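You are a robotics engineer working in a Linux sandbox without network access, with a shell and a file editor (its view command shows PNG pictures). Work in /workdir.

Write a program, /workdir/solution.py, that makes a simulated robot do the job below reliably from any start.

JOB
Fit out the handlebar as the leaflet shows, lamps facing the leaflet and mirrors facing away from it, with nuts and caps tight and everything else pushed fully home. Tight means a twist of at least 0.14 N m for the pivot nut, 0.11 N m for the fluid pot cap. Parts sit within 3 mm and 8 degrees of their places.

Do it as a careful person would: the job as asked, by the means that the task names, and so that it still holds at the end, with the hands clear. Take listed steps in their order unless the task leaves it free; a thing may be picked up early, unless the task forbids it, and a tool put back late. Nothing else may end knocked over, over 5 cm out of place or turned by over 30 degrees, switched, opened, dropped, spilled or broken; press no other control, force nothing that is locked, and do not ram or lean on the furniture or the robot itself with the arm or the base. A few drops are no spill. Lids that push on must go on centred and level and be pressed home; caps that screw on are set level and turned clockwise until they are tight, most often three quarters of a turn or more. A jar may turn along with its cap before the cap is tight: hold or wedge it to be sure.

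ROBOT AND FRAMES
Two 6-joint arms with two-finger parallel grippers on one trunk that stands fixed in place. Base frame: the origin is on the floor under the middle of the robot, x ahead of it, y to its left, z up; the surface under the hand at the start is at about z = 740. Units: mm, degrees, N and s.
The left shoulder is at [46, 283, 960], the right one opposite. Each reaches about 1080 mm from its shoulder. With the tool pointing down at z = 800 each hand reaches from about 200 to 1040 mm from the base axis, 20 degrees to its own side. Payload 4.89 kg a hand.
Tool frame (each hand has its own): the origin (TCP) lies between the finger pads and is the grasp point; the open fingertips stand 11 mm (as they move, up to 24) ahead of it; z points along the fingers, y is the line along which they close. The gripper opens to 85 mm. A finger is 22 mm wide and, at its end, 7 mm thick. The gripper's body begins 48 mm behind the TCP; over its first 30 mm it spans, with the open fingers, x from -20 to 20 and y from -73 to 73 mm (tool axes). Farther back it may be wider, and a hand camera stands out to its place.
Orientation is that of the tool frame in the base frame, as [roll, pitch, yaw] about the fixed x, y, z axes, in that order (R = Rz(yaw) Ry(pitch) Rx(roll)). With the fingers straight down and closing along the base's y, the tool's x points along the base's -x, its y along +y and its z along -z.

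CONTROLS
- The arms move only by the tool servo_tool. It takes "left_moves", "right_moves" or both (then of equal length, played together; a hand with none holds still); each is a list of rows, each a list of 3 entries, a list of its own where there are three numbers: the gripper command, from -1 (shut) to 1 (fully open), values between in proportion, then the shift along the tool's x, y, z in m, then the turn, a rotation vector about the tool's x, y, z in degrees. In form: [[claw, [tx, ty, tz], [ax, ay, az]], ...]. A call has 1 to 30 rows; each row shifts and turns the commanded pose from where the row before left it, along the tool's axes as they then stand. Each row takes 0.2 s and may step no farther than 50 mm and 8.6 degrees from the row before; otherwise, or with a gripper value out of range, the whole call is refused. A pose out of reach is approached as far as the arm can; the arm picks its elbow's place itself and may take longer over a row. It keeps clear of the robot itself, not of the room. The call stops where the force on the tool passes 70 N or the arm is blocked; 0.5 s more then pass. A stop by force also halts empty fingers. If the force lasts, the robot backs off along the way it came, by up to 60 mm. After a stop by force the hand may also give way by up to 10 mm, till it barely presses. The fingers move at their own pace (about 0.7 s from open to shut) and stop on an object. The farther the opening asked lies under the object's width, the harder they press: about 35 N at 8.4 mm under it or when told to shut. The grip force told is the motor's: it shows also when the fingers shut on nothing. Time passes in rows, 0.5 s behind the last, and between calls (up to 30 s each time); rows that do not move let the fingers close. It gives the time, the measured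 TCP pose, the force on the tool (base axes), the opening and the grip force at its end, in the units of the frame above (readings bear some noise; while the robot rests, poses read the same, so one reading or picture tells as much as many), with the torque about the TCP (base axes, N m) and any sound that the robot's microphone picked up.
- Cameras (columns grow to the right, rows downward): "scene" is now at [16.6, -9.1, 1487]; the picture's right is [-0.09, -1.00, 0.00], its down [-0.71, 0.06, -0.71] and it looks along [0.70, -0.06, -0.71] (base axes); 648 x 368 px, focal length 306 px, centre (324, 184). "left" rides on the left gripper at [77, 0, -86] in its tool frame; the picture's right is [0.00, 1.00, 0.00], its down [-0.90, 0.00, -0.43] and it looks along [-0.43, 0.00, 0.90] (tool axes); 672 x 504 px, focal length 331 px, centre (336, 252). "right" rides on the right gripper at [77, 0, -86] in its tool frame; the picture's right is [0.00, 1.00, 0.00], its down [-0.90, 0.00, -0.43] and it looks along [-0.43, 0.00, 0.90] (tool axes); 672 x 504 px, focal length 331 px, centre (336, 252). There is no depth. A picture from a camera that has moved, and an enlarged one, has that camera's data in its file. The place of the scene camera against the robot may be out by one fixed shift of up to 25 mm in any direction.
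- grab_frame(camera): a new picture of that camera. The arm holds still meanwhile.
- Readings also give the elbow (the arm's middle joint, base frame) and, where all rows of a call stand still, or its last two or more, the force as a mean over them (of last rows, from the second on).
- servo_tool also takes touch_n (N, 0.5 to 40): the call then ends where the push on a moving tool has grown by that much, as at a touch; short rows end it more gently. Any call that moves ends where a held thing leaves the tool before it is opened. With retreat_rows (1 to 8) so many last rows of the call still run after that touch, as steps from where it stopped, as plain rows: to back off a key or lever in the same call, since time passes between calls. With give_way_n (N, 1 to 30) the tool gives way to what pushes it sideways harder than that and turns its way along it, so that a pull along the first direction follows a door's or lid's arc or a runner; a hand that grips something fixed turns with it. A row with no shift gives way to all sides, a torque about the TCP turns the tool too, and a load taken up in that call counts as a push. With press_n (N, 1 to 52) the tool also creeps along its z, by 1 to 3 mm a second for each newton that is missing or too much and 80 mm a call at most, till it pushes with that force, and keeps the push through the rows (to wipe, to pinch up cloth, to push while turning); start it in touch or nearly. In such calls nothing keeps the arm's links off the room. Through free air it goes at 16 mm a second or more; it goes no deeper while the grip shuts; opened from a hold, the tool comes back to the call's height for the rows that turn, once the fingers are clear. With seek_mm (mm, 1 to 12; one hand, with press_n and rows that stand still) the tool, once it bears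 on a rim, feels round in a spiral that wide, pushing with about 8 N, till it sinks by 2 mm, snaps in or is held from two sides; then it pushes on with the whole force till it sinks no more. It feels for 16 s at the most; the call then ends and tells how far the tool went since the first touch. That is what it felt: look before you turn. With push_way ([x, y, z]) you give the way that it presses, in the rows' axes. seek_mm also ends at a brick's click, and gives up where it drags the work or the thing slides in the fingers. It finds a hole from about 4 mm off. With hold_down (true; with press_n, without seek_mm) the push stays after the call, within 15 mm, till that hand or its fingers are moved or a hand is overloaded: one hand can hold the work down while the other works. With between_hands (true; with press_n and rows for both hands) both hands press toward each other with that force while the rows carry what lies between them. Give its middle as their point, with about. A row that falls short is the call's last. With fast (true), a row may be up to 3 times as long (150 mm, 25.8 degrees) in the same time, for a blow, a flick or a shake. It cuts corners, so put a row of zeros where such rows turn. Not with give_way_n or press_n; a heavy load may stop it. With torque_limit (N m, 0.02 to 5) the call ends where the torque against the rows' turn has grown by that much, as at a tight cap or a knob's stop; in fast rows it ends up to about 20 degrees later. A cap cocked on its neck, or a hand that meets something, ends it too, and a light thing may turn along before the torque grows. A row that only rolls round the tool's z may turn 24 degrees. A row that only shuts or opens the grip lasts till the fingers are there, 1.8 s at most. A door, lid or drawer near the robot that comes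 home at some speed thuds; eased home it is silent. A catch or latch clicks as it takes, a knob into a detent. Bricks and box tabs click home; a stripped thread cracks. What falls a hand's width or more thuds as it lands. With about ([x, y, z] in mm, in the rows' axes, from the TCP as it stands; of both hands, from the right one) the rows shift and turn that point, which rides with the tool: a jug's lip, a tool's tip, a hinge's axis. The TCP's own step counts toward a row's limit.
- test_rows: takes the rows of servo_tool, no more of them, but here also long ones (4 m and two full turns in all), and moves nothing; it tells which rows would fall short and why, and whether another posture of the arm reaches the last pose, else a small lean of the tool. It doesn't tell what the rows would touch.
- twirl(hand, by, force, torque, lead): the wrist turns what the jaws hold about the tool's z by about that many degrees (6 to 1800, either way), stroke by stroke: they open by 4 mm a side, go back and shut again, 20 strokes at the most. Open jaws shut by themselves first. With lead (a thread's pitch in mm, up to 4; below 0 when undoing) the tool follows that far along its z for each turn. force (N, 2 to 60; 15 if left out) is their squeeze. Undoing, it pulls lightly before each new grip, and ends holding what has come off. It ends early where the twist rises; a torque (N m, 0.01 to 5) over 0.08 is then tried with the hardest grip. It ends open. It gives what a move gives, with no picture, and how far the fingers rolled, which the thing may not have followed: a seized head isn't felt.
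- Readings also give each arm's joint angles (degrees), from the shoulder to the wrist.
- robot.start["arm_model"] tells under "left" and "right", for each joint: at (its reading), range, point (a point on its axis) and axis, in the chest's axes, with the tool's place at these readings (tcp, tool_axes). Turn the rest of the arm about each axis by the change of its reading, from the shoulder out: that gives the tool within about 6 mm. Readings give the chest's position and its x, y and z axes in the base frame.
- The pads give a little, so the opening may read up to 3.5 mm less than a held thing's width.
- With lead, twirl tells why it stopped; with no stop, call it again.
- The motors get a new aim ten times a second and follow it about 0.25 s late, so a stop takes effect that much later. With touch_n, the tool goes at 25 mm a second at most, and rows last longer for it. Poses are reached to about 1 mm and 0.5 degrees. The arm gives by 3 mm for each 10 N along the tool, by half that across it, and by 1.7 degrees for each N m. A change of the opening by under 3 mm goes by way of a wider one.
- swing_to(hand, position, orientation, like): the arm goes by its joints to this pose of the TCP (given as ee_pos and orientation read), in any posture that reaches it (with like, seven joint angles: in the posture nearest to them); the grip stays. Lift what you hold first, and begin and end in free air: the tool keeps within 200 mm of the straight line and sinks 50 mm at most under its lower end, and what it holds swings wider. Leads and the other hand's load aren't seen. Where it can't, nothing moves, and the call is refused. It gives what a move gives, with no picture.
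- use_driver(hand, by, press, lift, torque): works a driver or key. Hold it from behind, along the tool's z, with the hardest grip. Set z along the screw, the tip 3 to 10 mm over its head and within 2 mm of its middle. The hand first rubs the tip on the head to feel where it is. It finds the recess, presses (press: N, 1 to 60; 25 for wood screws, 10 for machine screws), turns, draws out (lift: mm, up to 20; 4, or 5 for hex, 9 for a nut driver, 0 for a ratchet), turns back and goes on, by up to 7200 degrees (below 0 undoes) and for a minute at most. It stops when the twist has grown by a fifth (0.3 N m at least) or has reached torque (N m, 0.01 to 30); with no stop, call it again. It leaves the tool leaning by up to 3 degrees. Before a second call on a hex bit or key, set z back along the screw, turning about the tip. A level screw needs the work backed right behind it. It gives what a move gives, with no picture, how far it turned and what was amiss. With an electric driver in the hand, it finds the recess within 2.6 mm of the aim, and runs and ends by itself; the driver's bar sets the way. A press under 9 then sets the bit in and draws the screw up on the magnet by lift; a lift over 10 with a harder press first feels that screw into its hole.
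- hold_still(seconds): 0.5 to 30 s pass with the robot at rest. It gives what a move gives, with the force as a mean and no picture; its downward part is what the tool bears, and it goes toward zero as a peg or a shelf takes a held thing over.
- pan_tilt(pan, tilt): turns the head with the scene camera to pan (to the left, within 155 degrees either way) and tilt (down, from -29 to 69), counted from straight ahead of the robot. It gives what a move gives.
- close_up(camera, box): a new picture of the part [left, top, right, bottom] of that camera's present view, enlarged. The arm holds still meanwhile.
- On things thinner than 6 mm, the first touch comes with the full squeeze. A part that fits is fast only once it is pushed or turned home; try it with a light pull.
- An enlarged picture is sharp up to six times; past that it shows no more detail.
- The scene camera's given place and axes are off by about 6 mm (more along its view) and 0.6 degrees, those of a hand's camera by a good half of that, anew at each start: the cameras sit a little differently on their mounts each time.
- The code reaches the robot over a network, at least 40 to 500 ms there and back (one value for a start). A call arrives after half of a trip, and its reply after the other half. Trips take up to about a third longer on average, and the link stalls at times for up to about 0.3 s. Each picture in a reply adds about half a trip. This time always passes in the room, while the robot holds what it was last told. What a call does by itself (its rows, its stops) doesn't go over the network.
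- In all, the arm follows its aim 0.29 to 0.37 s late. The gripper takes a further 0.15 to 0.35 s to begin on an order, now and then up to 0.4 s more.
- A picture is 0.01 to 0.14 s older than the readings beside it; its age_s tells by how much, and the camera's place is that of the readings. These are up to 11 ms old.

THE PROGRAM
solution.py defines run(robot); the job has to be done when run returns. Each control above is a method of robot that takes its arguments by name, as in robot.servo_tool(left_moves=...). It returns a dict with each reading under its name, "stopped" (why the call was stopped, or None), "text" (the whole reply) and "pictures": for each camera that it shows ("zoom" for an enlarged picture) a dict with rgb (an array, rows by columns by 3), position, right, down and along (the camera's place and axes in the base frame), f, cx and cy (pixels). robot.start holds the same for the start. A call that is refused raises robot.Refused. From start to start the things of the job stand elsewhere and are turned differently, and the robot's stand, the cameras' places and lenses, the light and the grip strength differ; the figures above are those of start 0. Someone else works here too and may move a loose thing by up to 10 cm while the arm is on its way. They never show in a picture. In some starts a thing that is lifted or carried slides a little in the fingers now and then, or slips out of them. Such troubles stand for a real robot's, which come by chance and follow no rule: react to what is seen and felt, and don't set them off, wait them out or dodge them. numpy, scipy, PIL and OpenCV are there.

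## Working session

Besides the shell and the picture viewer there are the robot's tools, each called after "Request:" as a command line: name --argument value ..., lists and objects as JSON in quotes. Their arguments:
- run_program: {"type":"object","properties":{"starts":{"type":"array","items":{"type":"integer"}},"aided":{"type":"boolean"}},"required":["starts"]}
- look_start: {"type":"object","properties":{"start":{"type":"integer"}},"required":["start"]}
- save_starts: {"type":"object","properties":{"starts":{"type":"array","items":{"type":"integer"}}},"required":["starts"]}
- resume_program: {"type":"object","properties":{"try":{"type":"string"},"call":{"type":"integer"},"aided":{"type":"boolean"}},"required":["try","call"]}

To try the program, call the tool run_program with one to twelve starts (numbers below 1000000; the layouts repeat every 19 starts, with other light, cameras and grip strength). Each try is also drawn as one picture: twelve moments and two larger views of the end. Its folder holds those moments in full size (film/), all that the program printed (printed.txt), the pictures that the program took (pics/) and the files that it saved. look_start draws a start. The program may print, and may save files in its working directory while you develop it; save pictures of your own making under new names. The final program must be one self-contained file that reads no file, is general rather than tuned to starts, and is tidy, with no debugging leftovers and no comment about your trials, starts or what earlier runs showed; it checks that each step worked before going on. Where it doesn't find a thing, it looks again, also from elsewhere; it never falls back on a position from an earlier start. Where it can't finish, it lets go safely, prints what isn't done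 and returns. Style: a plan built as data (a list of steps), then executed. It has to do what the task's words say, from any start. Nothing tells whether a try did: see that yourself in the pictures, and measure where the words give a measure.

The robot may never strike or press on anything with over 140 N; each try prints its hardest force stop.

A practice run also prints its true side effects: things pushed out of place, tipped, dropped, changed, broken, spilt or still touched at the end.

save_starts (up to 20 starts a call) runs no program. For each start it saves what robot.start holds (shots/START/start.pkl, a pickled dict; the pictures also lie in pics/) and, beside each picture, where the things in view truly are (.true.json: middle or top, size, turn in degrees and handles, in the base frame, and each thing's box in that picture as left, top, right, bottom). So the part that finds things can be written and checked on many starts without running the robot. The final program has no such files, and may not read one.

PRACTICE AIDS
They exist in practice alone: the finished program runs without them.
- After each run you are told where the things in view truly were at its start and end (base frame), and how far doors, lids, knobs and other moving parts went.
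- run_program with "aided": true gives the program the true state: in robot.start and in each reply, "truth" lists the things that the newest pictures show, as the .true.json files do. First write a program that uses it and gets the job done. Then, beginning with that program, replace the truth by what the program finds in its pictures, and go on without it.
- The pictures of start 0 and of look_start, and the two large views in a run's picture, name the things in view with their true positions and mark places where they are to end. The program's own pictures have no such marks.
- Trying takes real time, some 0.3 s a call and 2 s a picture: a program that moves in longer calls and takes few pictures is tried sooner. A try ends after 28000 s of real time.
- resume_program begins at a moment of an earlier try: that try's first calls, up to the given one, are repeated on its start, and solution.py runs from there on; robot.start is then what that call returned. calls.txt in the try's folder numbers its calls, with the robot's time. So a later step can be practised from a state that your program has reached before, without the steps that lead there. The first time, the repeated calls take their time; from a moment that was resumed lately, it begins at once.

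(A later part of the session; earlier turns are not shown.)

```bash
cd /workdir; cat src/c_models.py; cat lib.py; cat dat0.py
```

```text
# ---------------------------------------------------------------- the things of the job

def bar_solids():
    solids = [lathed(None, Y, (0, 0, 0), [(-300, 11), (300, 11)]),
              lathed(None, Z, (0, 0, 0), [(-94, 20), (-15, 20)]),
              block(None, (-45, 0), (-9, 9), (-45, -28)),
              block("blue", (-54.4, 54.4), (-59.4, 59.4), (-100, -92), 1),
              block("black", (-18.6, 18.6), (-29.6, 29.6), (-18.4, 8), 2),
              block("black", (-14, 14), (-22, 22), (8, 27.5)),
              block("black", (47.2, 68.8), (-83.7, 83.7), (-29, -22.7), 1),
              block("black", (15, 52), (-11.6, 11.6), (-29, -22), 1),
              block("black", (48.3, 67.7), (-14.7, 14.7), (-23, -2.4)),
              block(None, (-62.8, -41.2), (-10.8, 10.8), (-34, -8))]
    for side in (1, -1):
        solids += [block("black", (-15.7, 15.7), (side * 62.3, side * 149.2), (-15.3, 12), 2),
                   block("black", (-10.8, 10.8), (side * 118.3, side * 137.8), (10, 28.5)),
                   block("black", (15, 69.7), (side * 114.2, side * 145.7), (-13.2, -6.5), 1),
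                   block("black", (42.4, 69.8), (side * 140, side * 157.7), (-13.2, -6.5), 1),
                   block("black", (48.3, 67.7), (side * 63.2, side * 80.8), (-23, -2.4)),
                   lathed("pale", Z, (0, side * 80, 0), [(12, 15), (27.3, 15), (28.3, 14)]),
                   lathed("pale", Z, (0, side * 80, 0), [(26, 9.6), (34.6, 9.6)])]
    return solids


def pod_solids(colour, button_xs, button_top):
    return [lathed("black", Y, (0, 0, 0), [(-16, 7.7), (-15, 8.7), (15, 8.7), (16, 7.7)], flats=(13.3, 13.3)),
            block(colour, button_xs, (-9.8, 9.8), (21.5, button_top), 1.2),
            block(None, (-25.5, -20), (-9, 9), (-11, 12))]


def grip_solids(side):
    return [lathed("black", side * Y, (0, 0, 0), [(-54, 16.3), (57, 16.3), (58, 15.3)]),
            lathed("black", side * Y, (0, 0, 0), [(-58, 19), (-57, 20), (-54, 20), (-53, 19)])]


def weight_solids(side):
    return [lathed("red", side * Y, (0, 0, 0), [(0, 15.4), (1, 15.9), (17.2, 15.9), (21.8, 10.6), (22.8, 6.6)]),
            lathed("black", side * Y, (0, 0, 0), [(0, 7.8), (-9.5, 7.8), (-10.5, 6.8)])]


def lever_solids(side):
    """The origin lies under the eye; the shaft is given by points (x, y, half width) on its middle line."""
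    shaft = [(0, 0, 4.8), (-1.4, 16, 4.8), (-1.4, 30, 4.8), (2.5, 44, 4.9), (6.3, 60, 4.9), (5.6, 82, 4.2),
             (4, 105, 4.1), (7.2, 126, 4.1), (11.2, 147.8, 4.1)]

    def disc(x, y, radius):
        profile = [(0, radius - 1), (1, radius), (11, radius), (12, radius - 1)]
        return lathed("steel", Z, (x, side * y, 0), profile)

    links = [Solid(np.vstack([disc(*one).points, disc(*two).points]), "steel") for one, two in zip(shaft, shaft[1:])]
    return [disc(0, 0, 10), disc(*shaft[-1][:2], 7.6)] + links


def nut_solids():
    return [lathed("yellow", Z, (0, 0, 0), [(5.2, 9), (6.2, 9.9), (19.3, 9.9), (20.3, 8.9)]),
            lathed("yellow", Z, (0, 0, 0), [(0, 6.8), (7, 6.8)])]


def cap_solids():
    return [lathed("black", Z, (0, 0, 0), [(0, 15), (1, 15.6), (12.7, 15.6), (13.7, 14.6)])]


def peg(half_x, half_y, top):
    """Parts that plug in have their origin at the end of the peg."""
    return block(None, (-half_x, half_x), (-half_y, half_y), (0, top))


def key_solids():
    return [block("blue", (-3.8, 3.8), (-12, 12), (23.5, 47), 3), peg(2, 4.5, 24)]


def display_solids():
    return [block("black", (-24.4, 24.4), (-39.5, 39.5), (12.2, 31.9), 3.5),
            block("pale", (-11, 21.3), (-35.7, 35.7), (31, 32.2)), peg(5, 12, 13)]


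def indicator_solids():
    return [block("black", (-10.3, 2.6), (-15.3, 15.3), (23.1, 47.5), 3),
            block("orange", (1.9, 12.7), (-14.3, 14.3), (24.8, 45.2), 3),
            block("orange", (-6.3, 9.2), (-12.2, 12.2), (44, 48.1), 1), peg(6, 4, 24)]


def headlamp_solids():
    return [lathed("black", X, (0, 0, 50), [(-18.1, 19.5), (-16.6, 21.5), (15, 24.6)]),
            lathed(None, X, (0, 0, 50), [(16.5, 25.5), (21.2, 25.5)]), peg(5, 9, 27)]


def mirror_solids():
    stalk = [lathed(None, Z, foot, [(0, 3.6), (1, 3.6)]).points for foot in ((0, 0, 40), (4, 0, 122))]
    head = [(-2.4, 22.3), (-1.4, 24.3), (9.7, 24.3), (12.7, 20.3)]
    return [block("black", (-9, 9), (-8.7, 8.7), (14.2, 42), 2), Solid(np.vstack(stalk), "black"),
            lathed("black", X, (0, 0, 149), head, flats=(23.4, 6.4)), peg(6, 4, 15)]

import glob,pickle
exec(''.join(open(f).read() for f in sorted(glob.glob('/workdir/src/*.py'))))
def loadlog(d): return [pickle.load(open(f,'rb')) for f in sorted(glob.glob(d+'/log_*.pkl'))]
def gam(im,g): return (255*(im/255.)**g).astype(np.uint8)
def tile(ims,out,cols):
    h=max(i.shape[0] for i in ims);w=max(i.shape[1] for i in ims)
    ims=[cv2.copyMakeBorder(i,0,h-i.shape[0]+2,0,w-i.shape[1]+2,0) for i in ims]
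    while len(ims)%cols: ims.append(ims[0]*0)
    cv2.imwrite(out,np.vstack([np.hstack(ims[i:i+cols]) for i in range(0,len(ims),cols)]))
def mkview(e,mount):
    v=View(e['pic'],Pose(e['p'],e['R'])@mount,[(Pose(e['p'],e['R']),finger_solids(e['gap']))] if 'gap' in e else []);v.rgb=e['pic']['rgb'];return v
def overlay(v,solids,pose,size=330,label='',g=0.7,pad=10):
    o=v.outline(solids,pose,spacing=2.5);uv=v.project(o.points)
    if len(uv)==0: return np.zeros((size,size,3),np.uint8)
    c=(uv.max(0)+uv.min(0))/2;h=(uv.max(0)-uv.min(0)).max()/2+pad;s=size/2/h
    M=np.array([[s,0,size/2-.5-s*(c[0]-.5)],[0,s,size/2-.5-s*(c[1]-.5)]])
    im=cv2.warpAffine(gam(v.rgb[:,:,::-1],g),M,(size,size),flags=cv2.INTER_CUBIC)
    for q in uv[::max(1,int(1.6/s))]:
        q=(q-c)*s+size/2;x,y=int(q[0]),int(q[1])
        if 0<=x<size and 0<=y<size: im[y:y+1+(size>400),x:x+1+(size>400)]=(0,255,0)
    cv2.putText(im,label,(3,12),0,.42,(255,0,255));return im
def fmt(P): return '%s %s'%(P.p.round(1).tolist(),np.degrees(Rotation.from_matrix(P.R).as_rotvec()).round(1).tolist())
def tune(fn,par,obs,reaches=(6,4,3,2,2),free=None,prior=3.0,verbose=True):
    """obs: list of (view,pose). fn(**par)->solids. returns tuned par"""
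    par=dict(par);keys=list(free or par);x0=np.array([par[k] for k in keys],float)
    for reach in reaches:
        S=fn(**par);SS=[fn(**{**par,k:par[k]+0.2}) for k in keys];J=[];r=[];w=[]
        for v,P in obs:
            o=v.outline(S,P)
            if len(o.points)==0: continue
            off,cl=v.edges(o,reach*max(1,v.f/600));uv=v.project(o.points);sc=v.f/np.linalg.norm(P.p-v.camera.p)
            sup=lambda s:(v.project(P.place(s.points))@o.normals.T).max(0)
            H=np.array([sup(s) for s in S]);col=np.array([list(COLOURS).index(s.colour) if s.colour else -1 for s in S])
            own=np.argmin(abs(H-(uv*o.normals).sum(1))+1e3*(col[:,None]!=o.colours),0);i=np.arange(len(own))
            Jv=[]
            for S2 in SS:
                H2=np.array([H[j] if s.points.shape==S[j].points.shape and np.allclose(s.points,S[j].points) else sup(s) for j,s in enumerate(S2)])
                Jv.append((H2-H)[own,i]/0.2)
            k=max(1,v.f/600);J.append(np.array(Jv).T/k);r.append(off/k);w.append(cl)
        J=np.vstack(J);r=np.concatenate(r);w=np.concatenate(w);x=np.array([par[k] for k in keys],float);d=np.zeros(len(keys))
        for s in (1,.5,.25,.25):
            W=w/(1+((r-J@d)/(s*reach))**2);A=J.T*W@J+np.eye(len(keys))/prior**2*3
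            d=np.linalg.solve(A,J.T@(W*r)-(x-x0)/prior**2*3)
        for k,v_ in zip(keys,x+d): par[k]=float(v_)
    if verbose: print({k:round(par[k],1) for k in keys},'med',np.median(abs(r[w>.5])).round(2),'weak',[k for k,s in zip(keys,np.sqrt(np.diag(np.linalg.inv(A)))) if s>0.4])
    return par
from lib import *
import inspect
M={k:Pose(*v) for k,v in pickle.load(open('data/mounts2.pkl','rb')).items()}
M[0,'left']=M[0,'left']@Pose((0.3,0,0.8));M[0,'right']=M[0,'right']@Pose((0,0,-0.5))
OFF={'right':np.array([-.4,.9,-.2]),'left':np.array([0,-.5,0])}
V={}
for d in ('011','013','014'):
    for e in loadlog(f'runs/{d}_start0'):
        if e['hand']!='scene': V[e['name']+(e['hand'][0] if d=='011' else '')]=mkview(e,M[0,e['hand']])
for e in loadlog('runs/012_start0'):
    c=e['pic'];P=Pose(np.array(c['position'])-OFF[e['hand']],Rotation.from_matrix(np.transpose([c[k] for k in('right','down','along')])).as_matrix())
    v=View(c,P@HAND_CAMERA.inverse()@M[0,e['hand']]);v.rgb=c['rgb'];V['z'+e['name']]=v
def defaults(f): return {k:v.default for k,v in inspect.signature(f).parameters.items() if v.default is not inspect._empty}
```

```bash
cd /workdir; cat proto_lib.py; cat proto_run.py; cat explib.py
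```

```text
import numpy as np, pickle, time
from scipy.spatial.transform import Rotation as Rot
def Rz(a): return Rot.from_euler('z',a,degrees=True).as_matrix()
def Ry(a): return Rot.from_euler('y',a,degrees=True).as_matrix()
DOWN=np.diag([-1.,1,-1])
N=[0]
def lead(w): return 11+np.sqrt(57.15**2-(w/2-5)**2)-43.8
class Arm:
    def __init__(s,robot,hand):
        s.robot=robot;s.hand=hand;s.take(robot.start);s.claw=1.0 if s.grip<10 else -1.0;s.sync();s.heard=[]
    def sync(s): s.cp=s.p.copy();s.cR=s.R.copy()
    def take(s,r):
        h=s.hand;s.r=r;s.p=np.array(r[h+'_ee_pos'],float);s.R=Rot.from_euler('xyz',r[h+'_orientation'],degrees=True).as_matrix()
        s.F=np.array(r[h+'_force']);s.M=np.array(r[h+'_moment']);s.gap=r[h+'_finger_gap'];s.grip=r[h+'_finger_force']
        if r.get('heard'): print('   heard',r['heard'])
        return r
    def say(s,tag,ref=0):
        r=s.r;h=s.hand
        ex={k:v for k,v in r.items() if not k.startswith(('left','right','chest','head')) and k not in('text','pictures','truth','time','stopped','heard') and not k.startswith('stopped')}
        print(f" {r['time']:.0f} {tag}: {(s.p-ref).round(1).tolist()} F{s.F.round().astype(int).tolist()} Mz{s.M[2]} g{s.gap}/{s.grip:.0f}",(r['stopped'] or '').split('):')[-1][:30],ex or '')
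    def servo(s,rows,**k):
        for i in range(0,len(rows),30):
            r=s.take(s.robot.servo_tool(**{s.hand+'_moves':rows[i:i+30]},**k))
            if r['stopped']: break
        if r['stopped'] or 'press_n' in k: s.sync()
        return r
    def rows(s,p,R=None,step=45,turn=8.5):
        R=s.cR if R is None else R;p=np.array(p,float)
        rv=Rot.from_matrix(s.cR.T@R).as_rotvec();d=p-s.cp
        n=int(max(1,np.ceil(np.linalg.norm(d)/step),np.ceil(np.degrees(np.linalg.norm(rv))/turn)))
        out=[[s.claw,[float(x) for x in (s.cR@Rot.from_rotvec(rv*i/n).as_matrix()).T@d/n/1000],[float(x) for x in np.degrees(rv)/n]] for i in range(n)]
        s.cp=p;s.cR=R;return out
    def still(s,n): return [[s.claw,[0,0,0],[0,0,0]]]*n
    def go(s,p,R=None,step=45,still=0,**k):
        r=s.servo(s.rows(p,R,step)+s.still(still),**k)
        if r['stopped'] and not k: s.say('go')
        return r
    def settle(s,p,R):
        s.go(p,R,still=1)
        for i in range(0):
            if np.linalg.norm(s.p-p)<0.35 and np.degrees(Rot.from_matrix(s.R.T@R).magnitude())<0.2: break
            s.sync();s.go(p,R,still=1)
        s.cp=np.array(p,float);s.cR=R
    def open(s,w): s.claw=float(np.clip(2*w/85-1,-1,1))
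    def jaw(s,w): s.open(w);s.servo(s.still(1))
    def press(s,n,way,rows=3,**k):
        s.servo(s.still(rows),press_n=n,push_way=[float(x) for x in s.cR.T@np.array(way,float)],**k)
    def shot(s,tag):
        return
        g=s.robot.grab_frame(camera=s.hand);N[0]+=1
        pickle.dump(dict(hand=s.hand,name=tag,p=s.p,R=s.R,gap=s.gap,pic=g['pictures'][s.hand]),open('log_%03d.pkl'%N[0],'wb'))
BAR=np.array([740,-39.7,840.])
SAFE=965
def fit(a,name,at,yaw,home,way,run,tip,w,op,off=(0,0,0),tool=None,screw=None,rel=8,out=None):
    sg=1 if a.hand=='left' else -1
    print(name);at=np.array(at,float);way=np.array(way,float)
    T=Rz(-90*sg)@DOWN if tool is None else tool
    g=np.array(off,float)+[0,0,tip]-T[:,2]*lead(w)
    R0=Rz(yaw)@T;p0=at+Rz(yaw)@g
    a.open(w+op);a.go([a.cp[0],a.cp[1],max(SAFE,a.cp[2])]);up=p0-R0[:,2]*70
    a.go([up[0],up[1],SAFE],R0);a.settle(up,R0);a.shot(name+' above')
    a.go(p0-R0[:,2]*15,step=15)
    if a.go(p0,step=5,touch_n=6)['stopped']: a.say('down',p0)
    a.jaw(0);a.say('shut',p0);a.shot(name+' held0');F0=a.F.copy()
    a.go(a.cp+[0,0,24],step=4);a.say('lift',p0)
    h=BAR+home+g;pre=h-way*run
    a.go([p0[0],p0[1],SAFE]);a.go([pre[0],pre[1],SAFE],T);a.go(pre+[0,0,15],step=20);a.settle(pre,T);a.shot(name+' hover');a.say('pre',h)
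    r=a.go(h+way*3,step=5,touch_n=6);a.say('in',h)
    if (h-a.p)@way>(3 if screw is None else screw[1]):
        a.press(15 if screw is None else 8,way,seek_mm=4);a.say('seek',h)
        if (h-a.p)@way>15: a.go(h+way*3,step=5,touch_n=8);a.say('in2',h)
    if screw is None:
        a.press(18,way);a.say('press',h);a.servo(a.still(2));a.say('after',h)
        for i in range(3):
            f=-a.F@way
            if f<4: break
            a.go(a.cp-way*f/(3.3 if way[2] else 6.7),step=2);a.say('unload',h)
        a.shot(name+' home');a.jaw(a.gap+rel);a.say('open',h)
    else:
        a.shot(name+' home')
        screw[3](a,h,T)
        a.open(a.gap)
    a.sync();a.go(a.cp-a.cR[:,2]*50,step=12);a.jaw(60);a.settle(a.cp-a.cR[:,2]*25,T);a.shot(name+' done')
    a.go([a.cp[0],a.cp[1],max(SAFE,a.cp[2])])
def tr(robot,cam,*names):
    for t in robot.grab_frame(camera='scene')['truth']+robot.grab_frame(camera=cam)['truth']:
        if t['name'] in names and t['centre'][2]>800: print('   T',t['name'][:5],t['centre'],t['yaw'],t['tilt'],end='')
    print()
def tw(a,h,by):
    a.take(a.robot.twirl(hand=a.hand,by=by,force=15,torque=0.22,lead=1.0));a.sync();a.open(a.gap);a.say('twirl',h);tr(a.robot,a.hand,'brake lever','pivot nut')
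def screw(a,h,T):
    sg=1 if a.hand=='left' else -1
    for by in (700,700,660): tw(a,h,by)
    z=a.p.copy();a.go(z+[0,0,60],step=15)
    p=BAR+[55.4+12.2,sg*(128+147.4),-12+lead(14)];a.open(45);a.go(p+[0,0,70],T);a.go(p,step=15)
    for w in (25,14): a.jaw(w);a.say('nudge',p)
    a.jaw(45);a.go(p+[0,0,70]);a.open(35);a.go(z+[0,0,60]);tr(a.robot,a.hand,'brake lever','pivot nut');a.go(z,step=15)
    tw(a,h,500)
def run(robot):
    t0=time.time()
    L=Arm(robot,'left');R=Arm(robot,'right');D=(0,0,-1)
    def park(a):
        sg=1 if a.hand=='left' else -1
        a.go([a.cp[0],a.cp[1],1080]);a.go([520,-40+sg*480,1100],Rz(-90*sg)@DOWN)
    park(R)
    fit(L,'levL',(654.6,75,749),0,(55.4,128,-6),D,26,2,20,12)
    fit(L,'nutL',(535,5,740),0,(55.4,128,6),D,14,7,21,14,screw=(1.0,5,0.2,screw))
    park(L)
    fit(R,'levR',(650.6,-154.1,749),-4.2,(55.4,-128,-6),D,26,2,20,12)
    fit(R,'nutR',(634,-103,740),0,(55.4,-128,6),D,14,7,21,14,screw=(0.8,5,0.2,screw))
    print('real',time.time()-t0)
import numpy as np, pickle, time
from scipy.spatial.transform import Rotation as Rot
CAM_P=np.array([77.,0,-86])
CAM_R=np.array([[0,1,0],[-0.9029,0,-0.43],[-0.43,0,0.9029]]).T
def unit(v):
    v=np.asarray(v,float); return v/np.linalg.norm(v)
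def cam_pose(eye,target,down):
    a=unit(np.subtract(target,eye)); d=unit(np.asarray(down,float)-a*np.dot(a,down)); r=np.cross(d,a)
    Rc=np.array([r,d,a]).T
    R=Rc@CAM_R.T
    return np.asarray(eye,float)-R@CAM_P,R
def rpy(R): return [float(x) for x in Rot.from_matrix(R).as_euler('xyz',degrees=True)]
def look(robot,hand,eye,target,down=(1,0,0),zooms=(),tag=''):
    p,R=cam_pose(eye,target,down)
    try:
        r=robot.swing_to(hand=hand,position=[float(x) for x in p],orientation=rpy(R))
    except robot.Refused as e:
        print('refused',tag,e); return
    print(tag,np.round(p),r[hand+'_ee_pos'],r[hand+'_joint angles'],r['stopped'])
    r=robot.grab_frame(camera=hand)
    names=[(t['name'],t['centre'],t['size'],t['yaw'],t['tilt'],{k:v for k,v in t.items() if k not in('name','centre','size','yaw','tilt')}) for t in r.get('truth',[])]
    for n in names:
        if n[:2] not in SEEN: SEEN.append(n[:2]); print('   ',n)
    for b in zooms:
        r=robot.close_up(camera=hand,box=list(b))
    return r
SEEN=[]
class Arm:
    def __init__(s,robot,hand):
        s.robot=robot;s.hand=hand;s.claw=1.0;s.take(robot.start)
    def take(s,r):
        s.r=r;s.p=np.array(r[s.hand+'_ee_pos'],float);s.R=Rot.from_euler('xyz',r[s.hand+'_orientation'],degrees=True).as_matrix();return r
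    def rows(s,p,R,step=40,turn=8,p0=None,R0=None):
        p0=s.p if p0 is None else p0;R0=s.R if R0 is None else R0
        rv=Rot.from_matrix(R0.T@R).as_rotvec();d=np.asarray(p,float)-p0
        n=int(max(1,np.ceil(np.linalg.norm(d)/step),np.ceil(np.degrees(np.linalg.norm(rv))/turn)))
        out=[]
        for i in range(n):
            Ri=R0@Rot.from_rotvec(rv*i/n).as_matrix()
            out.append([s.claw,[float(x) for x in Ri.T@d/n/1000],[float(x) for x in np.degrees(rv)/n]])
        return out
    def servo(s,rows,**k):
        for i in range(0,len(rows),30):
            r=s.take(s.robot.servo_tool(**{s.hand+'_moves':rows[i:i+30]},**k))
            if r['stopped']: break
        return r
    def go(s,p,R=None,step=40,turn=8,still=0,**k):
        R=s.R if R is None else R
        return s.servo(s.rows(p,R,step,turn)+[[s.claw,[0,0,0],[0,0,0]]]*still,**k)
    def look(s,eye,target,down=(1,0,0),zooms=(),tag=''):
        p,R=cam_pose(eye,target,down)
        r=s.go(p,R,still=1)
        print(tag,np.round(p,1),s.p,round(np.degrees(Rot.from_matrix(R.T@s.R).magnitude()),2),r['stopped'],list(r.get('pictures',{})))
        r=s.robot.grab_frame(camera=s.hand)
        for b in zooms: s.robot.close_up(camera=s.hand,box=list(b))
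def Rz(a): return Rot.from_euler('z',a,degrees=True).as_matrix()
DOWN=np.diag([-1.,1,-1])
def zoom_at(robot,hand,p,R,X,rad):
    Rc=R@CAM_R;q=(np.asarray(X,float)-(p+R@CAM_P))@Rc
    u=q[0]/q[2]*331.4+336+(8 if hand=='right' else 0);v=q[1]/q[2]*331.4+252;h=max(42,rad*331.4/q[2]);w=h*4/3
    u=np.clip(u,w,672-w);v=np.clip(v,h,504-h)
    return robot.close_up(camera=hand,box=[int(u-w),int(v-h),int(u+w),int(v+h)])['pictures']['zoom']
def view(target,dist,elev,az):
    d=np.array([np.cos(np.radians(elev))*np.cos(np.radians(az)),np.cos(np.radians(elev))*np.sin(np.radians(az)),-np.sin(np.radians(elev))])
    eye=np.array(target)-dist*d
    down=Rz(az)@np.array([np.sin(np.radians(elev)),0,np.cos(np.radians(elev))])
    return cam_pose(eye,target,down)
```

View /workdir/start0/pics/000_scene.png

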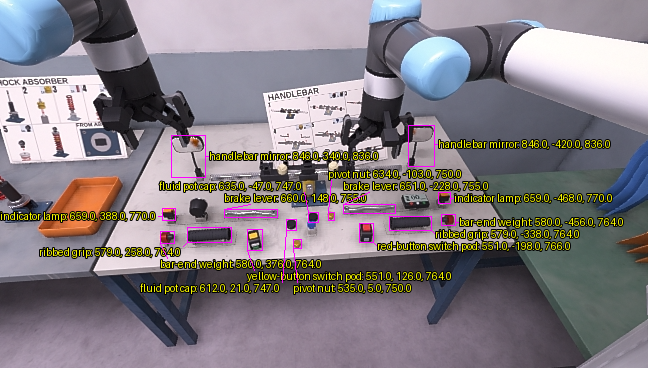

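```bash
cd /workdir; cat kin.py geo.py; cat calrun.py | head -50; ls data runs/011_start0 runs/013_start0 runs/015_start0 shots/0 shots/0/pics; cat shots/0/pics/*scene*.true.json | head -c 5000; cat runs/013_start0/printed.txt | head -120
```

```text
import numpy as np, pickle
from scipy.spatial.transform import Rotation as Rot
from scipy.optimize import least_squares
S=pickle.load(open('/workdir/shots/0/start.pkl','rb'))
J=[0,1,3,4,5,6]
def fk(hand,q,allp=False):
    m=S['arm_model'][hand]
    R=np.eye(3);t=np.zeros(3);pts=[]
    for j,a in zip(J,q):
        p=np.array(m['point'][j]);ax=np.array(m['axis'][j]);ax=ax/np.linalg.norm(ax)
        pts.append(R@p+t+[0,0,960])
        Rj=Rot.from_rotvec(ax*np.radians(a-m['at'][j])).as_matrix()
        t=t+R@(p-Rj@p);R=R@Rj
    P=R@np.array(m['tcp'])+t+[0,0,960]
    RR=R@np.array(m['tool_axes']).T
    return (P,RR,pts) if allp else (P,RR)
def ik(hand,p,R,q0=None):
    m=S['arm_model'][hand]
    if q0 is None: q0=[0,25,75,95,90,0]
    def f(q):
        P,RR=fk(hand,q)
        return np.r_[P-p,200*Rot.from_matrix(RR@R.T).as_rotvec()]
    r=least_squares(f,q0)
    return r.x,np.linalg.norm(r.fun)
if __name__=='__main__':
    print(fk('right',[20.6, 37.2, 71.7, 116.9, 93.2, 20.5]))
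    D=np.diag([-1.,1,-1])
    for p in ([790,-40,900],[830,-40,900],[830,-40,1050],[830,40,900],[830,-150,1000],[846,-420,1000],[830,100,1000],[790,-40,1150]):
        print(p,*[np.round(x,1) for x in ik('right',np.array(p),D)],*[np.round(x,1) for x in ik('left',np.array(p),D)])
import pickle,numpy as np,cv2,json,glob
from scipy.spatial.transform import Rotation as Rot
cal=pickle.load(open('/workdir/cal0.pkl','rb'))
class V:
    def __init__(s,c,hand,x=None):
        x=cal[hand,6] if x is None else x
        R=Rot.from_matrix(np.array([c['right'],c['down'],c['along']]).T).as_matrix()
        s.p=np.array(c['position'])+R@x[:3];s.R=R@Rot.from_rotvec(x[3:6]).as_matrix();s.f=c['f'];s.c=np.array([c['cx'],c['cy']]);s.rgb=c['rgb']
    def proj(s,X):
        q=(np.asarray(X,float)-s.p)@s.R;return q[...,:2]/q[...,2:]*s.f+s.c
    def ray(s,u,v):
        d=s.R@np.array([(u-s.c[0])/s.f,(v-s.c[1])/s.f,1]);return d/np.linalg.norm(d)
    def onz(s,u,v,z,ax=2):
        d=s.ray(u,v);return s.p+d*(z-s.p[ax])/d[ax]
    def sample(s,X):
        uv=(s.proj(X)-0.5).astype(np.float32);return cv2.remap(s.rgb,uv[...,0],uv[...,1],cv2.INTER_CUBIC)
def load(f,hand,x=None):
    c=json.load(open(f.replace('.png','.json')));c['rgb']=cv2.imread(f)[:,:,::-1].copy();return V(c,hand,x)
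def tri(obs):
    A=np.zeros((3,3));b=np.zeros(3);rs=[]
    for c,u,v in obs:
        d=c.ray(u,v);M=np.eye(3)-np.outer(d,d);A+=M;b+=M@c.p;rs.append((M,c.p))
    x=np.linalg.solve(A,b);return x.round(1),[round(float(np.linalg.norm(M@(x-p))),2) for M,p in rs]
def grid(x0,x1,y0,y1,z,s):
    xs=x1-(np.arange(int((x1-x0)*s))+.5)/s;ys=y1-(np.arange(int((y1-y0)*s))+.5)/s
    X,Y=np.meshgrid(xs,ys,indexing='ij');return np.dstack([X,Y,np.full_like(X,z)])
def gam(im,g): return (255*(im/255.)**g).astype(np.uint8)
def ortho(v,x0,x1,y0,y1,z,s=8,g=0.6,tick=10,label=''):
    im=gam(v.sample(grid(x0,x1,y0,y1,z,s)),g)[:,:,::-1].copy()
    for x in np.arange(np.ceil(x0/tick)*tick,x1,tick):
        r=int((x1-x)*s);cv2.line(im,(0,r),(8,r),(0,255,0));cv2.putText(im,'%d'%x,(9,r+4),0,0.35,(0,200,0))
        for y in np.arange(np.ceil(y0/tick)*tick,y1,tick): cv2.circle(im,(int((y1-y)*s),r),1,(0,0,255),-1)
    for y in np.arange(np.ceil(y0/tick)*tick,y1,tick):
        c=int((y1-y)*s);cv2.line(im,(c,0),(c,8),(0,255,0));cv2.putText(im,'%d'%y,(c-12,20),0,0.35,(0,200,0))
    cv2.putText(im,label,(40,im.shape[0]-6),0,0.5,(0,255,255))
    return im
def sweep(vs,x0,x1,y0,y1,zs):
    sc=[]
    for z in zs:
        G=grid(x0,x1,y0,y1,z,3);A=[]
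        for v in vs:
            g=np.log(v.sample(G).mean(2).astype(np.float32)+8);g=cv2.GaussianBlur(g,(0,0),1)
            m=np.dstack([cv2.Sobel(g,-1,1,0),cv2.Sobel(g,-1,0,1)]);m=np.hypot(m[...,0],m[...,1]);m=np.minimum(m,np.percentile(m,95));m-=m.mean();A.append(m.ravel()/(np.linalg.norm(m)+1e-9))
        A=np.array(A);C=A@A.T;sc.append((C.sum()-len(A))/len(A)/(len(A)-1))
    return zs[int(np.argmax(sc))],round(max(sc),2)
def tile(ims,out,cols):
    h=max(i.shape[0] for i in ims);w=max(i.shape[1] for i in ims)
    ims=[cv2.copyMakeBorder(i,0,h-i.shape[0]+2,0,w-i.shape[1]+2,0) for i in ims]
    while len(ims)%cols: ims.append(ims[0]*0)
    cv2.imwrite(out,np.vstack([np.hstack(ims[i:i+cols]) for i in range(0,len(ims),cols)]))
def plane(v,ax,val,r0,r1,s=7,g=0.6,tick=10,label=''):
    """ax: 'x' -> rows z, cols -y ; 'y' -> rows z, cols x ; 'z' -> rows x, cols -y"""
    a=r0[1]-(np.arange(int((r0[1]-r0[0])*s))+.5)/s
    b=(np.arange(int((r1[1]-r1[0])*s))+.5)/s
    b=r1[0]+b if ax=='y' else r1[1]-b
    A,B=np.meshgrid(a,b,indexing='ij');C=np.full_like(A,val)
    X=np.dstack({'x':[C,B,A],'y':[B,C,A],'z':[A,B,C]}[ax])
    im=gam(v.sample(X),g)[:,:,::-1].copy()
    col=lambda y:int((y-r1[0])*s) if ax=='y' else int((r1[1]-y)*s)
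    for x in np.arange(np.ceil(r0[0]/tick)*tick,r0[1],tick):
        r=int((r0[1]-x)*s);cv2.putText(im,'%d'%x,(1,r+4),0,0.35,(0,160,0))
        for y in np.arange(np.ceil(r1[0]/tick)*tick,r1[1],tick): cv2.circle(im,(col(y),r),1,(0,0,255),-1)
    for y in np.arange(np.ceil(r1[0]/tick)*tick,r1[1],tick): cv2.putText(im,'%d'%y,(col(y)-12,10),0,0.35,(0,160,0))
    cv2.putText(im,f'{label} {ax}={val}',(30,im.shape[0]-6),0,0.5,(255,0,255))
    return im

def loadlog(d):
    return [pickle.load(open(f,'rb')) for f in sorted(glob.glob(d+'/log_*.pkl'))]
def strip(L,out='/tmp/m.png',cols=6,box=(120,470,170,520)):
    ims=[]
    for e in L:
        im=gam(e['pic']['rgb'][box[0]:box[1],box[2]:box[3],::-1],0.7).copy();cv2.putText(im,e['name'],(3,14),0,.5,(255,0,255));ims.append(im)
    tile(ims,out,cols)
import numpy as np, pickle, time
from scipy.spatial.transform import Rotation as Rot
def Rz(a): return Rot.from_euler('z',a,degrees=True).as_matrix()
def Ry(a): return Rot.from_euler('y',a,degrees=True).as_matrix()
DOWN=np.diag([-1.,1,-1])
LOG=[]
def lead(w): return 11+np.sqrt(57.15**2-(w/2-5)**2)-43.8
class Arm:
    def __init__(s,robot,hand):
        s.robot=robot;s.hand=hand;s.take(robot.start);s.claw=1.0 if s.grip<10 else -1.0;s.sync()
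    def sync(s): s.cp=s.p.copy();s.cR=s.R.copy()
    def take(s,r):
        h=s.hand;s.r=r;s.p=np.array(r[h+'_ee_pos'],float);s.R=Rot.from_euler('xyz',r[h+'_orientation'],degrees=True).as_matrix()
        s.F=np.array(r[h+'_force']);s.M=np.array(r[h+'_moment']);s.gap=r[h+'_finger_gap'];s.grip=r[h+'_finger_force'];return r
    def say(s,tag):
        r=s.r;h=s.hand
        ex={k:v for k,v in r.items() if not k.startswith(('left','right','chest','head')) and k not in('text','pictures','truth','time','stopped')}
        print(f"{r['time']} {tag}: p{s.p.tolist()} o{r[h+'_orientation']} F{s.F.tolist()} M{s.M.tolist()} gap {s.gap}/{s.grip}",r['stopped'] or '',ex or '')
    def servo(s,rows,**k):
        for i in range(0,len(rows),30):
            r=s.take(s.robot.servo_tool(**{s.hand+'_moves':rows[i:i+30]},**k))
            if r['stopped']: break
        if r['stopped'] or 'press_n' in k: s.sync()
        return r
    def rows(s,p,R=None,step=40,turn=8):
        R=s.cR if R is None else R;p=np.array(p,float)
        rv=Rot.from_matrix(s.cR.T@R).as_rotvec();d=p-s.cp
        n=int(max(1,np.ceil(np.linalg.norm(d)/step),np.ceil(np.degrees(np.linalg.norm(rv))/turn)))
        out=[[s.claw,[float(x) for x in (s.cR@Rot.from_rotvec(rv*i/n).as_matrix()).T@d/n/1000],[float(x) for x in np.degrees(rv)/n]] for i in range(n)]
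        s.cp=p;s.cR=R;return out
    def still(s,n): return [[s.claw,[0,0,0],[0,0,0]]]*n
    def go(s,p,R=None,step=40,tag=None,still=0,**k):
        r=s.servo(s.rows(p,R,step)+s.still(still),**k)
        if tag or r['stopped']: s.say(tag or 'go')
        return r
    def jaw(s,w,tag=None):
        s.claw=float(np.clip(2*w/85-1,-1,1));s.servo(s.still(1))
        if tag: s.say(tag)
    def press(s,n,way=None,tag='press',rows=3,**k):
        if way is not None: k['push_way']=[float(x) for x in s.cR.T@np.array(way,float)]
        s.servo(s.still(rows),press_n=n,**k);s.say(tag)
    def shot(s,tag):
        g=s.robot.grab_frame(camera=s.hand);LOG.append(dict(hand=s.hand,name=tag,p=s.p,R=s.R,gap=s.gap,pic=g['pictures'][s.hand]))
        pickle.dump(LOG[-1],open('log_%03d.pkl'%len(LOG),'wb'))
    def pick(s,name,c,R,w,tipz,safe=950,op=16):
        s.claw=float(np.clip(2*(w+op)/85-1,-1,1))
        tcp=np.array([c[0],c[1],tipz+lead(w)])
        s.go([s.cp[0],s.cp[1],max(safe,s.cp[2])]);s.go([c[0],c[1],safe],R);s.go(tcp+[0,0,70]);s.sync();s.shot(name+' above')
        s.go(tcp+[0,0,15],step=15);s.go(tcp,step=5,touch_n=6,tag=name+' down');s.jaw(0,'shut');s.shot(name+' held0')
        off=s.p-np.array(c);off[0]=0
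data:
mounts.pkl
mounts2.pkl

runs/011_start0:
calls.txt
film
film.png
log_001.pkl
log_002.pkl
log_003.pkl
log_004.pkl
log_005.pkl
log_006.pkl
log_007.pkl
log_008.pkl
log_009.pkl
log_010.pkl
log_011.pkl
log_012.pkl
log_013.pkl
log_014.pkl
log_015.pkl
log_016.pkl
pics
printed.txt
solution.py

runs/013_start0:
calls.txt
film
film.png
log_001.pkl
log_002.pkl
log_003.pkl
log_004.pkl
log_005.pkl
log_006.pkl
log_007.pkl
log_008.pkl
log_009.pkl
log_010.pkl
log_011.pkl
log_012.pkl
log_013.pkl
log_014.pkl
log_015.pkl
log_016.pkl
log_017.pkl
log_018.pkl
log_019.pkl
log_020.pkl
log_021.pkl
log_022.pkl
log_023.pkl
log_024.pkl
log_025.pkl
log_026.pkl
log_027.pkl
log_028.pkl
log_029.pkl
log_030.pkl
log_031.pkl
log_032.pkl
log_033.pkl
log_034.pkl
log_035.pkl
log_036.pkl
log_037.pkl
log_038.pkl
log_039.pkl
log_040.pkl
log_041.pkl
log_042.pkl
log_043.pkl
log_044.pkl
log_045.pkl
pics
printed.txt
solution.py

runs/015_start0:
calls.txt
film
film.png
pics
printed.txt
solution.py

shots/0:
pics
start.pkl

shots/0/pics:
000_left.json
000_left.png
000_left.true.json
000_right.json
000_right.png
000_right.true.json
000_scene.json
000_scene.png
000_scene.true.json
{"time_s": 0.0, "things": [{"name": "ribbed grip", "centre": [579.0, 258.0, 764.0], "size": [40.0, 40.0, 116.0], "yaw": 180.0, "tilt": 90, "foot_top_z": [742.0, 785.0], "box": [187, 227, 231, 242]}, {"name": "brake lever", "centre": [660.0, 148.0, 755.0], "size": [166.0, 32.0, 12.0], "yaw": 90.0, "tilt": 180, "foot_top_z": [749.0, 761.0], "box": [224, 209, 277, 217]}, {"name": "ribbed grip", "centre": [579.0, -338.0, 764.0], "size": [40.0, 40.0, 116.0], "yaw": 0.0, "tilt": 90, "foot_top_z": [742.0, 785.0], "box": [389, 216, 431, 230]}, {"name": "brake lever", "centre": [651.0, -228.0, 755.0], "size": [166.0, 32.0, 12.0], "yaw": -94.0,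 "tilt": 0, "foot_top_z": [749.0, 761.0], "box": [343, 204, 395, 213]}, {"name": "bar-end weight", "centre": [580.0, 376.0, 764.0], "size": [32.0, 32.0, 33.0], "yaw": -180.0, "tilt": 93, "foot_top_z": [747.0, 781.0], "box": [160, 231, 174, 243]}, {"name": "yellow-button switch pod", "centre": [551.0, 126.0, 764.0], "size": [48.0, 48.0, 32.0], "yaw": -167.0, "tilt": 90, "foot_top_z": [740.0, 788.0], "box": [247, 229, 262, 250]}, {"name": "bar-end weight", "centre": [580.0, -456.0, 764.0], "size": [32.0, 32.0, 33.0], "yaw": 0.0, "tilt": 93, "foot_top_z": [747.0, 781.0], "box": [441, 214, 455, 225]}, {"name": "red-button switch pod", "centre": [551.0, -198.0, 766.0], "size": [47.0, 52.0, 32.0], "yaw": -4.0, "tilt": 90, "foot_top_z": [740.0, 792.0], "box": [359, 223, 373, 242]}, {"name": "handlebar mirror", "centre": [846.0, 340.0, 836.0], "size": [96.0, 20.0, 180.0], "yaw": -90.0, "tilt": 0, "foot_top_z": [746.0, 926.0], "box": [171, 135, 205, 177]}, {"name": "pivot nut", "centre": [535.0, 5.0, 750.0], "size": [21.0, 21.0, 20.0], "yaw": -73.0, "tilt": 0, "foot_top_z": [740.0, 760.0], "box": [293, 239, 301, 248]}, {"name": "fluid pot cap", "centre": [635.0, -47.0, 747.0], "size": [31.0, 31.0, 14.0], "yaw": -87.0, "tilt": 0, "foot_top_z": [740.0, 754.0], "box": [308, 212, 318, 222]}, {"name": "indicator lamp", "centre": [659.0, 388.0, 770.0], "size": [32.0, 24.0, 48.0], "yaw": -90.0, "tilt": 0, "foot_top_z": [746.0, 794.0], "box": [162, 208, 175, 220]}, {"name": "handlebar mirror", "centre": [846.0, -420.0, 836.0], "size": [96.0, 20.0, 180.0], "yaw": -90.0, "tilt": 0, "foot_top_z": [746.0, 926.0], "box": [408, 125, 434, 166]}, {"name": "pivot nut", "centre": [634.0, -103.0, 750.0], "size": [21.0, 21.0, 20.0], "yaw": -88.0, "tilt": 0, "foot_top_z": [740.0, 760.0], "box": [328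, 212, 334, 220]}, {"name": "fluid pot cap", "centre": [612.0, 21.0, 747.0], "size": [31.0, 31.0, 14.0], "yaw": -64.0, "tilt": 0, "foot_top_z": [740.0, 754.0], "box": [286, 219, 296, 230]}, {"name": "indicator lamp", "centre": [659.0, -468.0, 770.0], "size": [32.0, 24.0, 48.0], "yaw": -90.0, "tilt": 0, "foot_top_z": [746.0, 794.0], "box": [438, 192, 450, 203]}]}ypod
 25 shut: [-0.4, -0.8, -0.3] F[1, 1, 0] Mz0.01 g47.9/34  
 28 lift: [-0.9, -1.7, 23.7] F[1, 0, -1] Mz-0.03 g47.9/35  
 40 pre: [-0.1, 157.6, -0.2] F[0, 1, 0] Mz0.03 g47.9/34  
   heard snap
 49 in: [-0.1, -1.1, -0.4] F[4, 1, 1] Mz0.13 g47.9/35 stopped in row 3 (left hand): the force on the tool changed  {'stopped in row 3 (left hand)': "the force on the tool changed by as much as was asked; the commanded pose now lies on the row's line, as far along as the tool got"}
 50 press: [-0.1, -1.2, -0.4] F[2, 18, 4] Mz0.03 g47.9/34  
 52 after: [-0.1, -1.2, -0.4] F[2, 19, 4] Mz0.01 g47.9/35  
 53 unload: [-0.1, -1.2, -0.4] F[-1, 12, 3] Mz0.11 g47.9/35  
 54 unload: [-0.1, -1.2, -0.4] F[4, 8, 1] Mz0.11 g47.9/35  
 56 unload: [-0.1, -1.2, -0.4] F[4, 5, 0] Mz0.1 g47.9/35  
 58 open: [-0.1, -1.2, -0.4] F[0, 0, 1] Mz-0.03 g56.1/0  
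gripL
 84 shut: [-0.5, -0.4, 0.7] F[2, 1, 2] Mz0.06 g31.7/35  
 87 lift: [-2.1, 0.7, 24.2] F[0, 1, -1] Mz0.01 g31.7/35  
 98 pre: [0.5, 125.8, 0.0] F[0, 1, 0] Mz0.0 g31.7/34  
 100 in: [0.3, 115.8, 0.2] F[0, -1, -1] Mz0.0 g31.7/35 stopped in row 4 (left hand): the force on the tool changed  {'stopped in row 4 (left hand)': "the force on the tool changed by as much as was asked; the commanded pose now lies on the row's line, as far along as the tool got"}
 113 seek: [0.4, 36.5, 0.2] F[-2, 0, -1] Mz-0.14 g31.7/34  
 116 in2: [0.5, -0.5, 0.4] F[-1, 2, -1] Mz-0.08 g31.7/34 stopped in row 8 (left hand): the force on the tool changed  {'stopped in row 8 (left hand)': "the force on the tool changed by as much as was asked; the commanded pose now lies on the row's line, as far along as the tool got"}
 118 press: [0.6, -0.7, 0.4] F[-5, 20, 1] Mz-0.15 g31.7/35  
 119 after: [0.6, -0.7, 0.4] F[-4, 20, 0] Mz-0.14 g31.7/35  
 121 unload: [0.6, -0.7, 0.3] F[-5, 11, 2] Mz-0.09 g31.7/35  
 122 unload: [0.6, -0.7, 0.3] F[-4, 9, 2] Mz-0.06 g31.7/35  
 123 unload: [0.6, -0.6, 0.2] F[-1, 3, 1] Mz-0.04 g31.7/35  
 126 open: [0.5, -0.6, 0.2] F[0, 1, 0] Mz-0.06 g39.5/0  
wL
 153 shut: [-0.8, 0.0, 1.5] F[-1, 1, 1] Mz0.01 g31.8/35  
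 155 lift: [-0.8, -1.2, 26.2] F[0, 0, 0] Mz0.02 g31.8/34  
 167 pre: [-0.1, 22.3, -0.7] F[0, 0, 0] Mz-0.03 g31.8/35  
 169 in: [0.1, 10.9, 0.6] F[-1, -1, 2] Mz-0.06 g31.8/34 stopped in row 5 (left hand): the force on the tool changed  {'stopped in row 5 (left hand)': "the force on the tool changed by as much as was asked; the commanded pose now lies on the row's line, as far along as the tool got"}
   heard snap
 174 seek: [0.0, 0.1, 1.9] F[0, 0, 0] Mz-0.02 g31.8/35 stopped in row 3 (left hand): it sank and bears again, or is {'the left tool went since the first touch': [-0.3, -2.1, 1.0], 'stopped in row 3 (left hand)': 'it sank and bears again, or is held from two sides; the commanded pose is now the measured one'}
 175 press: [0.0, -0.2, 2.0] F[-3, 18, 1] Mz-0.09 g31.8/34  
 177 after: [0.0, -0.3, 2.0] F[-2, 17, 1] Mz-0.1 g31.8/35  
 178 unload: [0.0, -0.2, 2.0] F[-1, 13, 3] Mz-0.11 g31.8/35  
 179 unload: [0.1, -0.1, 2.0] F[-3, 8, 1] Mz-0.08 g31.8/35  
 180 unload: [0.0, -0.1, 1.9] F[0, 6, 0] Mz-0.12 g31.8/35  
 183 open: [0.0, -0.1, 1.9] F[0, 0, 0] Mz-0.02 g40.2/0  
levL
 209 shut: [0.5, -2.0, -0.3] F[0, -1, 0] Mz0.0 g20.9/35  
 212 lift: [0.2, -2.2, 23.5] F[0, 0, -1] Mz0.01 g20.9/35  
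 223 pre: [-0.4, -0.6, 25.9] F[0, 0, 0] Mz0.02 g20.9/35  
 225 in: [0.2, -1.2, 18.1] F[2, -3, 1] Mz-0.01 g20.9/35 stopped in row 4 (left hand): the force on the tool changed  {'stopped in row 4 (left hand)': "the force on the tool changed by as much as was asked; the commanded pose now lies on the row's line, as far along as the tool got"}
 229 seek: [0.5, -2.2, -1.9] F[0, 0, 1] Mz0.0 g20.9/35 stopped in row 3 (left hand): it sank and bears again, or is {'the left tool went since the first touch': [0.5, -0.5, -19.5], 'stopped in row 3 (left hand)': 'it sank and bears again, or is held from two sides; the commanded pose is now the measured one'}
 231 press: [0.5, -2.2, -2.0] F[-4, 2, 18] Mz-0.02 g20.9/34  
 232 after: [0.5, -2.2, -2.0] F[-3, 1, 16] Mz0.01 g20.9/35  
 234 unload: [1.5, -2.2, -1.8] F[-3, 1, 10] Mz-0.04 g20.9/34  
 235 unload: [1.5, -2.2, -1.8] F[-1, 0, 5] Mz0.02 g20.9/35  
 236 unload: [0.4, -2.5, -1.7] F[-1, 0, 0] Mz0.03 g20.9/35  
 238 open: [0.5, -2.5, -1.7] F[0, 0, 0] Mz0.01 g28.7/0  
nutL
 264 shut: [-1.5, -0.7, 0.1] F[0, 0, 1] Mz0.0 g19.6/35  
 267 lift: [0.2, -0.1, 23.7] F[0, 1, -1] Mz0.0 g19.6/35  
 278 pre: [0.0, 0.4, 13.7] F[0, 0, 0] Mz-0.01 g19.6/35  
 281 in: [0.6, -0.3, 5.4] F[4, 0, 0] Mz0.0 g19.6/35 stopped in row 4 (left hand): the force on the tool changed  {'stopped in row 4 (left hand)': "the force on the tool changed by as much as was asked; the commanded pose now lies on the row's line, as far along as the tool got"}
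 293 seek: [0.9, -0.3, 4.1] F[-1, 1, 1] Mz-0.01 g19.6/35 stopped in row 3 (left hand): it sank and bears again, or is {'the left tool went since the first touch': [0.1, 0.1, -1.4], 'stopped in row 3 (left hand)': 'it sank and bears again, or is held from two sides; the commanded pose is now the measured one'}
 345 twirl: [1.3, -0.1, 2.8] F[1, 0, 0] Mz0.02 g31.2/0  {'fingers rolled': 720.0, 'strokes': 5}
    [-179.8, 1.2, 91.5] None
 397 twirl: [1.2, 0.0, 0.7] F[0, -1, 0] Mz0.03 g31.2/0  {'fingers rolled': 720.0, 'strokes': 5}
    [-179.1, 1.0, 92.0] None
 449 twirl: [1.5, 0.3, -0.7] F[-1, 0, 0] Mz-0.01 g31.2/0  {'fingers rolled': 720.0, 'strokes': 5}
    [-178.4, 1.0, 92.2] None
, 1235.2]
right_ee_pos: [520.2, -521.0, 1099.1]
right_orientation: [-179.9, 0.0, -90.0]
right_force: [-0.2, -0.3, -0.1]
right_mean force: [0.04, 0.03, 0.08]
right_moment: [0.03, 0.0, -0.02]
right_finger_gap: 85.0
right_finger_force: 0.2
right_joint angles: [-28.9, -5.2, 0.0, 101.3, 96.2, 90.0, -118.9]
right_elbow: [32.1, -397.4, 1381.8]
chest position: [-0.1, -0.0, 960.1]
chest axes: [[1.0, 0.0, 0.0], [0.0, 1.0, 0.0], [0.0, 0.0, 1.0]]
head pan, tilt: [-5.1, 45.1]
fingers rolled: 720.0
strokes: 5
capL
 476 shut: [-0.4, -3.2, -0.9] F[1, 0, -1] Mz-0.03 g31.1/35  
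 478 lift: [-0.2, -3.2, 23.3] F[0, 0, 0] Mz0.04 g31.1/35  
 489 pre: [0.3, -0.5, 16.0] F[0, 0, 0] Mz0.04 g31.1/35  
 491 in: [1.2, -0.7, 10.3] F[0, 0, 1] Mz0.0 g31.1/34 stopped in row 4 (left hand): the force on the tool changed  {'stopped in row 4 (left hand)': "the force on the tool changed by as much as was asked; the commanded pose now lies on the row's line, as far along as the tool got"}
 499 seek: [0.4, -1.4, 7.7] F[0, 0, 1] Mz0.04 g30.6/35 stopped in row 3 (left hand): it sank and bears again, or is {'the left tool went since the first touch': [-1.1, -1.2, -2.4], 'stopped in row 3 (left hand)': 'it sank and bears again, or is held from two sides; the commanded pose is now the measured one'}
 555 twirl: [0.2, -0.3, 5.8] F[0, 0, 0] Mz0.02 g45.1/0  {'fingers rolled': 720.0, 'strokes': 5}
    [-179.0, 0.4, 90.0] None
 595 twirl: [0.2, 0.1, 4.9] F[0, 1, -1] Mz-0.02 g46.1/0 the twist at the wrist rose to the torque asked for {'fingers rolled': 332.0, 'strokes': 4}
    [-178.5, -0.2, 142.6] the twist at the wrist rose to the torque asked for
tion: [-179.9, 0.0, -90.0]
right_force: [0.2, 0.1, 0.3]
right_mean force: [0.09, -0.01, -0.22]
right_moment: [0.01, 0.01, -0.03]
right_finger_gap: 85.0
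right_finger_force: 0.1
right_joint angles: [-28.9, -5.2, 0.0, 101.3, 96.2, 90.0, -118.9]
right_elbow: [32.1, -397.4, 1381.8]
chest position: [-0.1, -0.0, 960.1]
chest axes: [[1.0, 0.0, 0.0], [0.0, 1.0, 0.0], [0.0, 0.0, 1.0]]
head pan, tilt: [-5.1, 45.1]
fingers rolled: 332.0
strokes: 4
stopped: the twist at the wrist rose to the torque asked for
key
 622 shut: [0.4, -0.4, -0.6] F[0, 0, -1] Mz0.05 g8.0/35  
 624 lift: [-0.4, -0.2, 23.5] F[0, 0, 0] Mz-0.03 g8.0/35  
 635 pre: [-0.5, -0.5, 22.3] F[0, 0, 0] Mz0.01 g8.0/35  
 637 in: [0.4, -0.9, 11.2] F[-1, -1, 0] Mz-0.04 g8.0/35 stopped in row 4 (left hand): the force on the tool changed  {'stopped in row 4 (left hand)': "the force on the tool changed by as much as was asked; the commanded pose now lies on the row's line, as far along as the tool got"}
   heard snap
 642 seek: [-0.4, -1.3, -4.6] F[0, 0, 1] Mz-0.01 g8.0/35 stopped in row 3 (left hand): it sank and bears again, or is {'the left tool went since the first touch': [-0.3, -0.2, -5.1], 'stopped in row 3 (left hand)': 'it sank and bears again, or is held from two sides; the commanded pose is now the measured one'}
 643 press: [-0.4, -1.4, -4.6] F[-4, 2, 17] Mz0.0 g8.0/34  
 645 after: [-0.3, -1.4, -4.7] F[-2, 3, 16] Mz0.03 g8.0/35  
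 646 unload: [-0.3, -1.4, -4.6] F[-2, 2, 7] Mz0.04 g8.0/35  
 648 unload: [-0.3, -1.3, -4.6] F[0, 0, 5] Mz-0.01 g8.0/35  
 649 unload: [-0.1, -1.4, -4.6] F[-3, 1, 3] Mz0.02 g8.0/35  
 651 open: [1.0, -1.5, -5.7] F[0, -1, 0] Mz0.0 g15.9/0  
head
 680 shut: [-0.1, 1.1, -0.3] F[1, 0, 0] Mz0.0 g39.0/34  
 683 lift: [0.6, 0.8, 23.9] F[0, 0, -1] Mz-0.02 g39.0/35  
 694 pre: [0.4, -0.3, 22.3] F[0, 2, -1] Mz0.03 g39.0/34  
 697 in: [1.0, -0.3, 13.0] F[-1, -1, -1] Mz0.0 g39.0/34 stopped in row 5 (left hand): the force on the tool changed  {'stopped in row 5 (left hand)': "the force on the tool changed by as much as was asked; the commanded pose now lies on the row's line, as far along as the tool got"}
   heard snap
```

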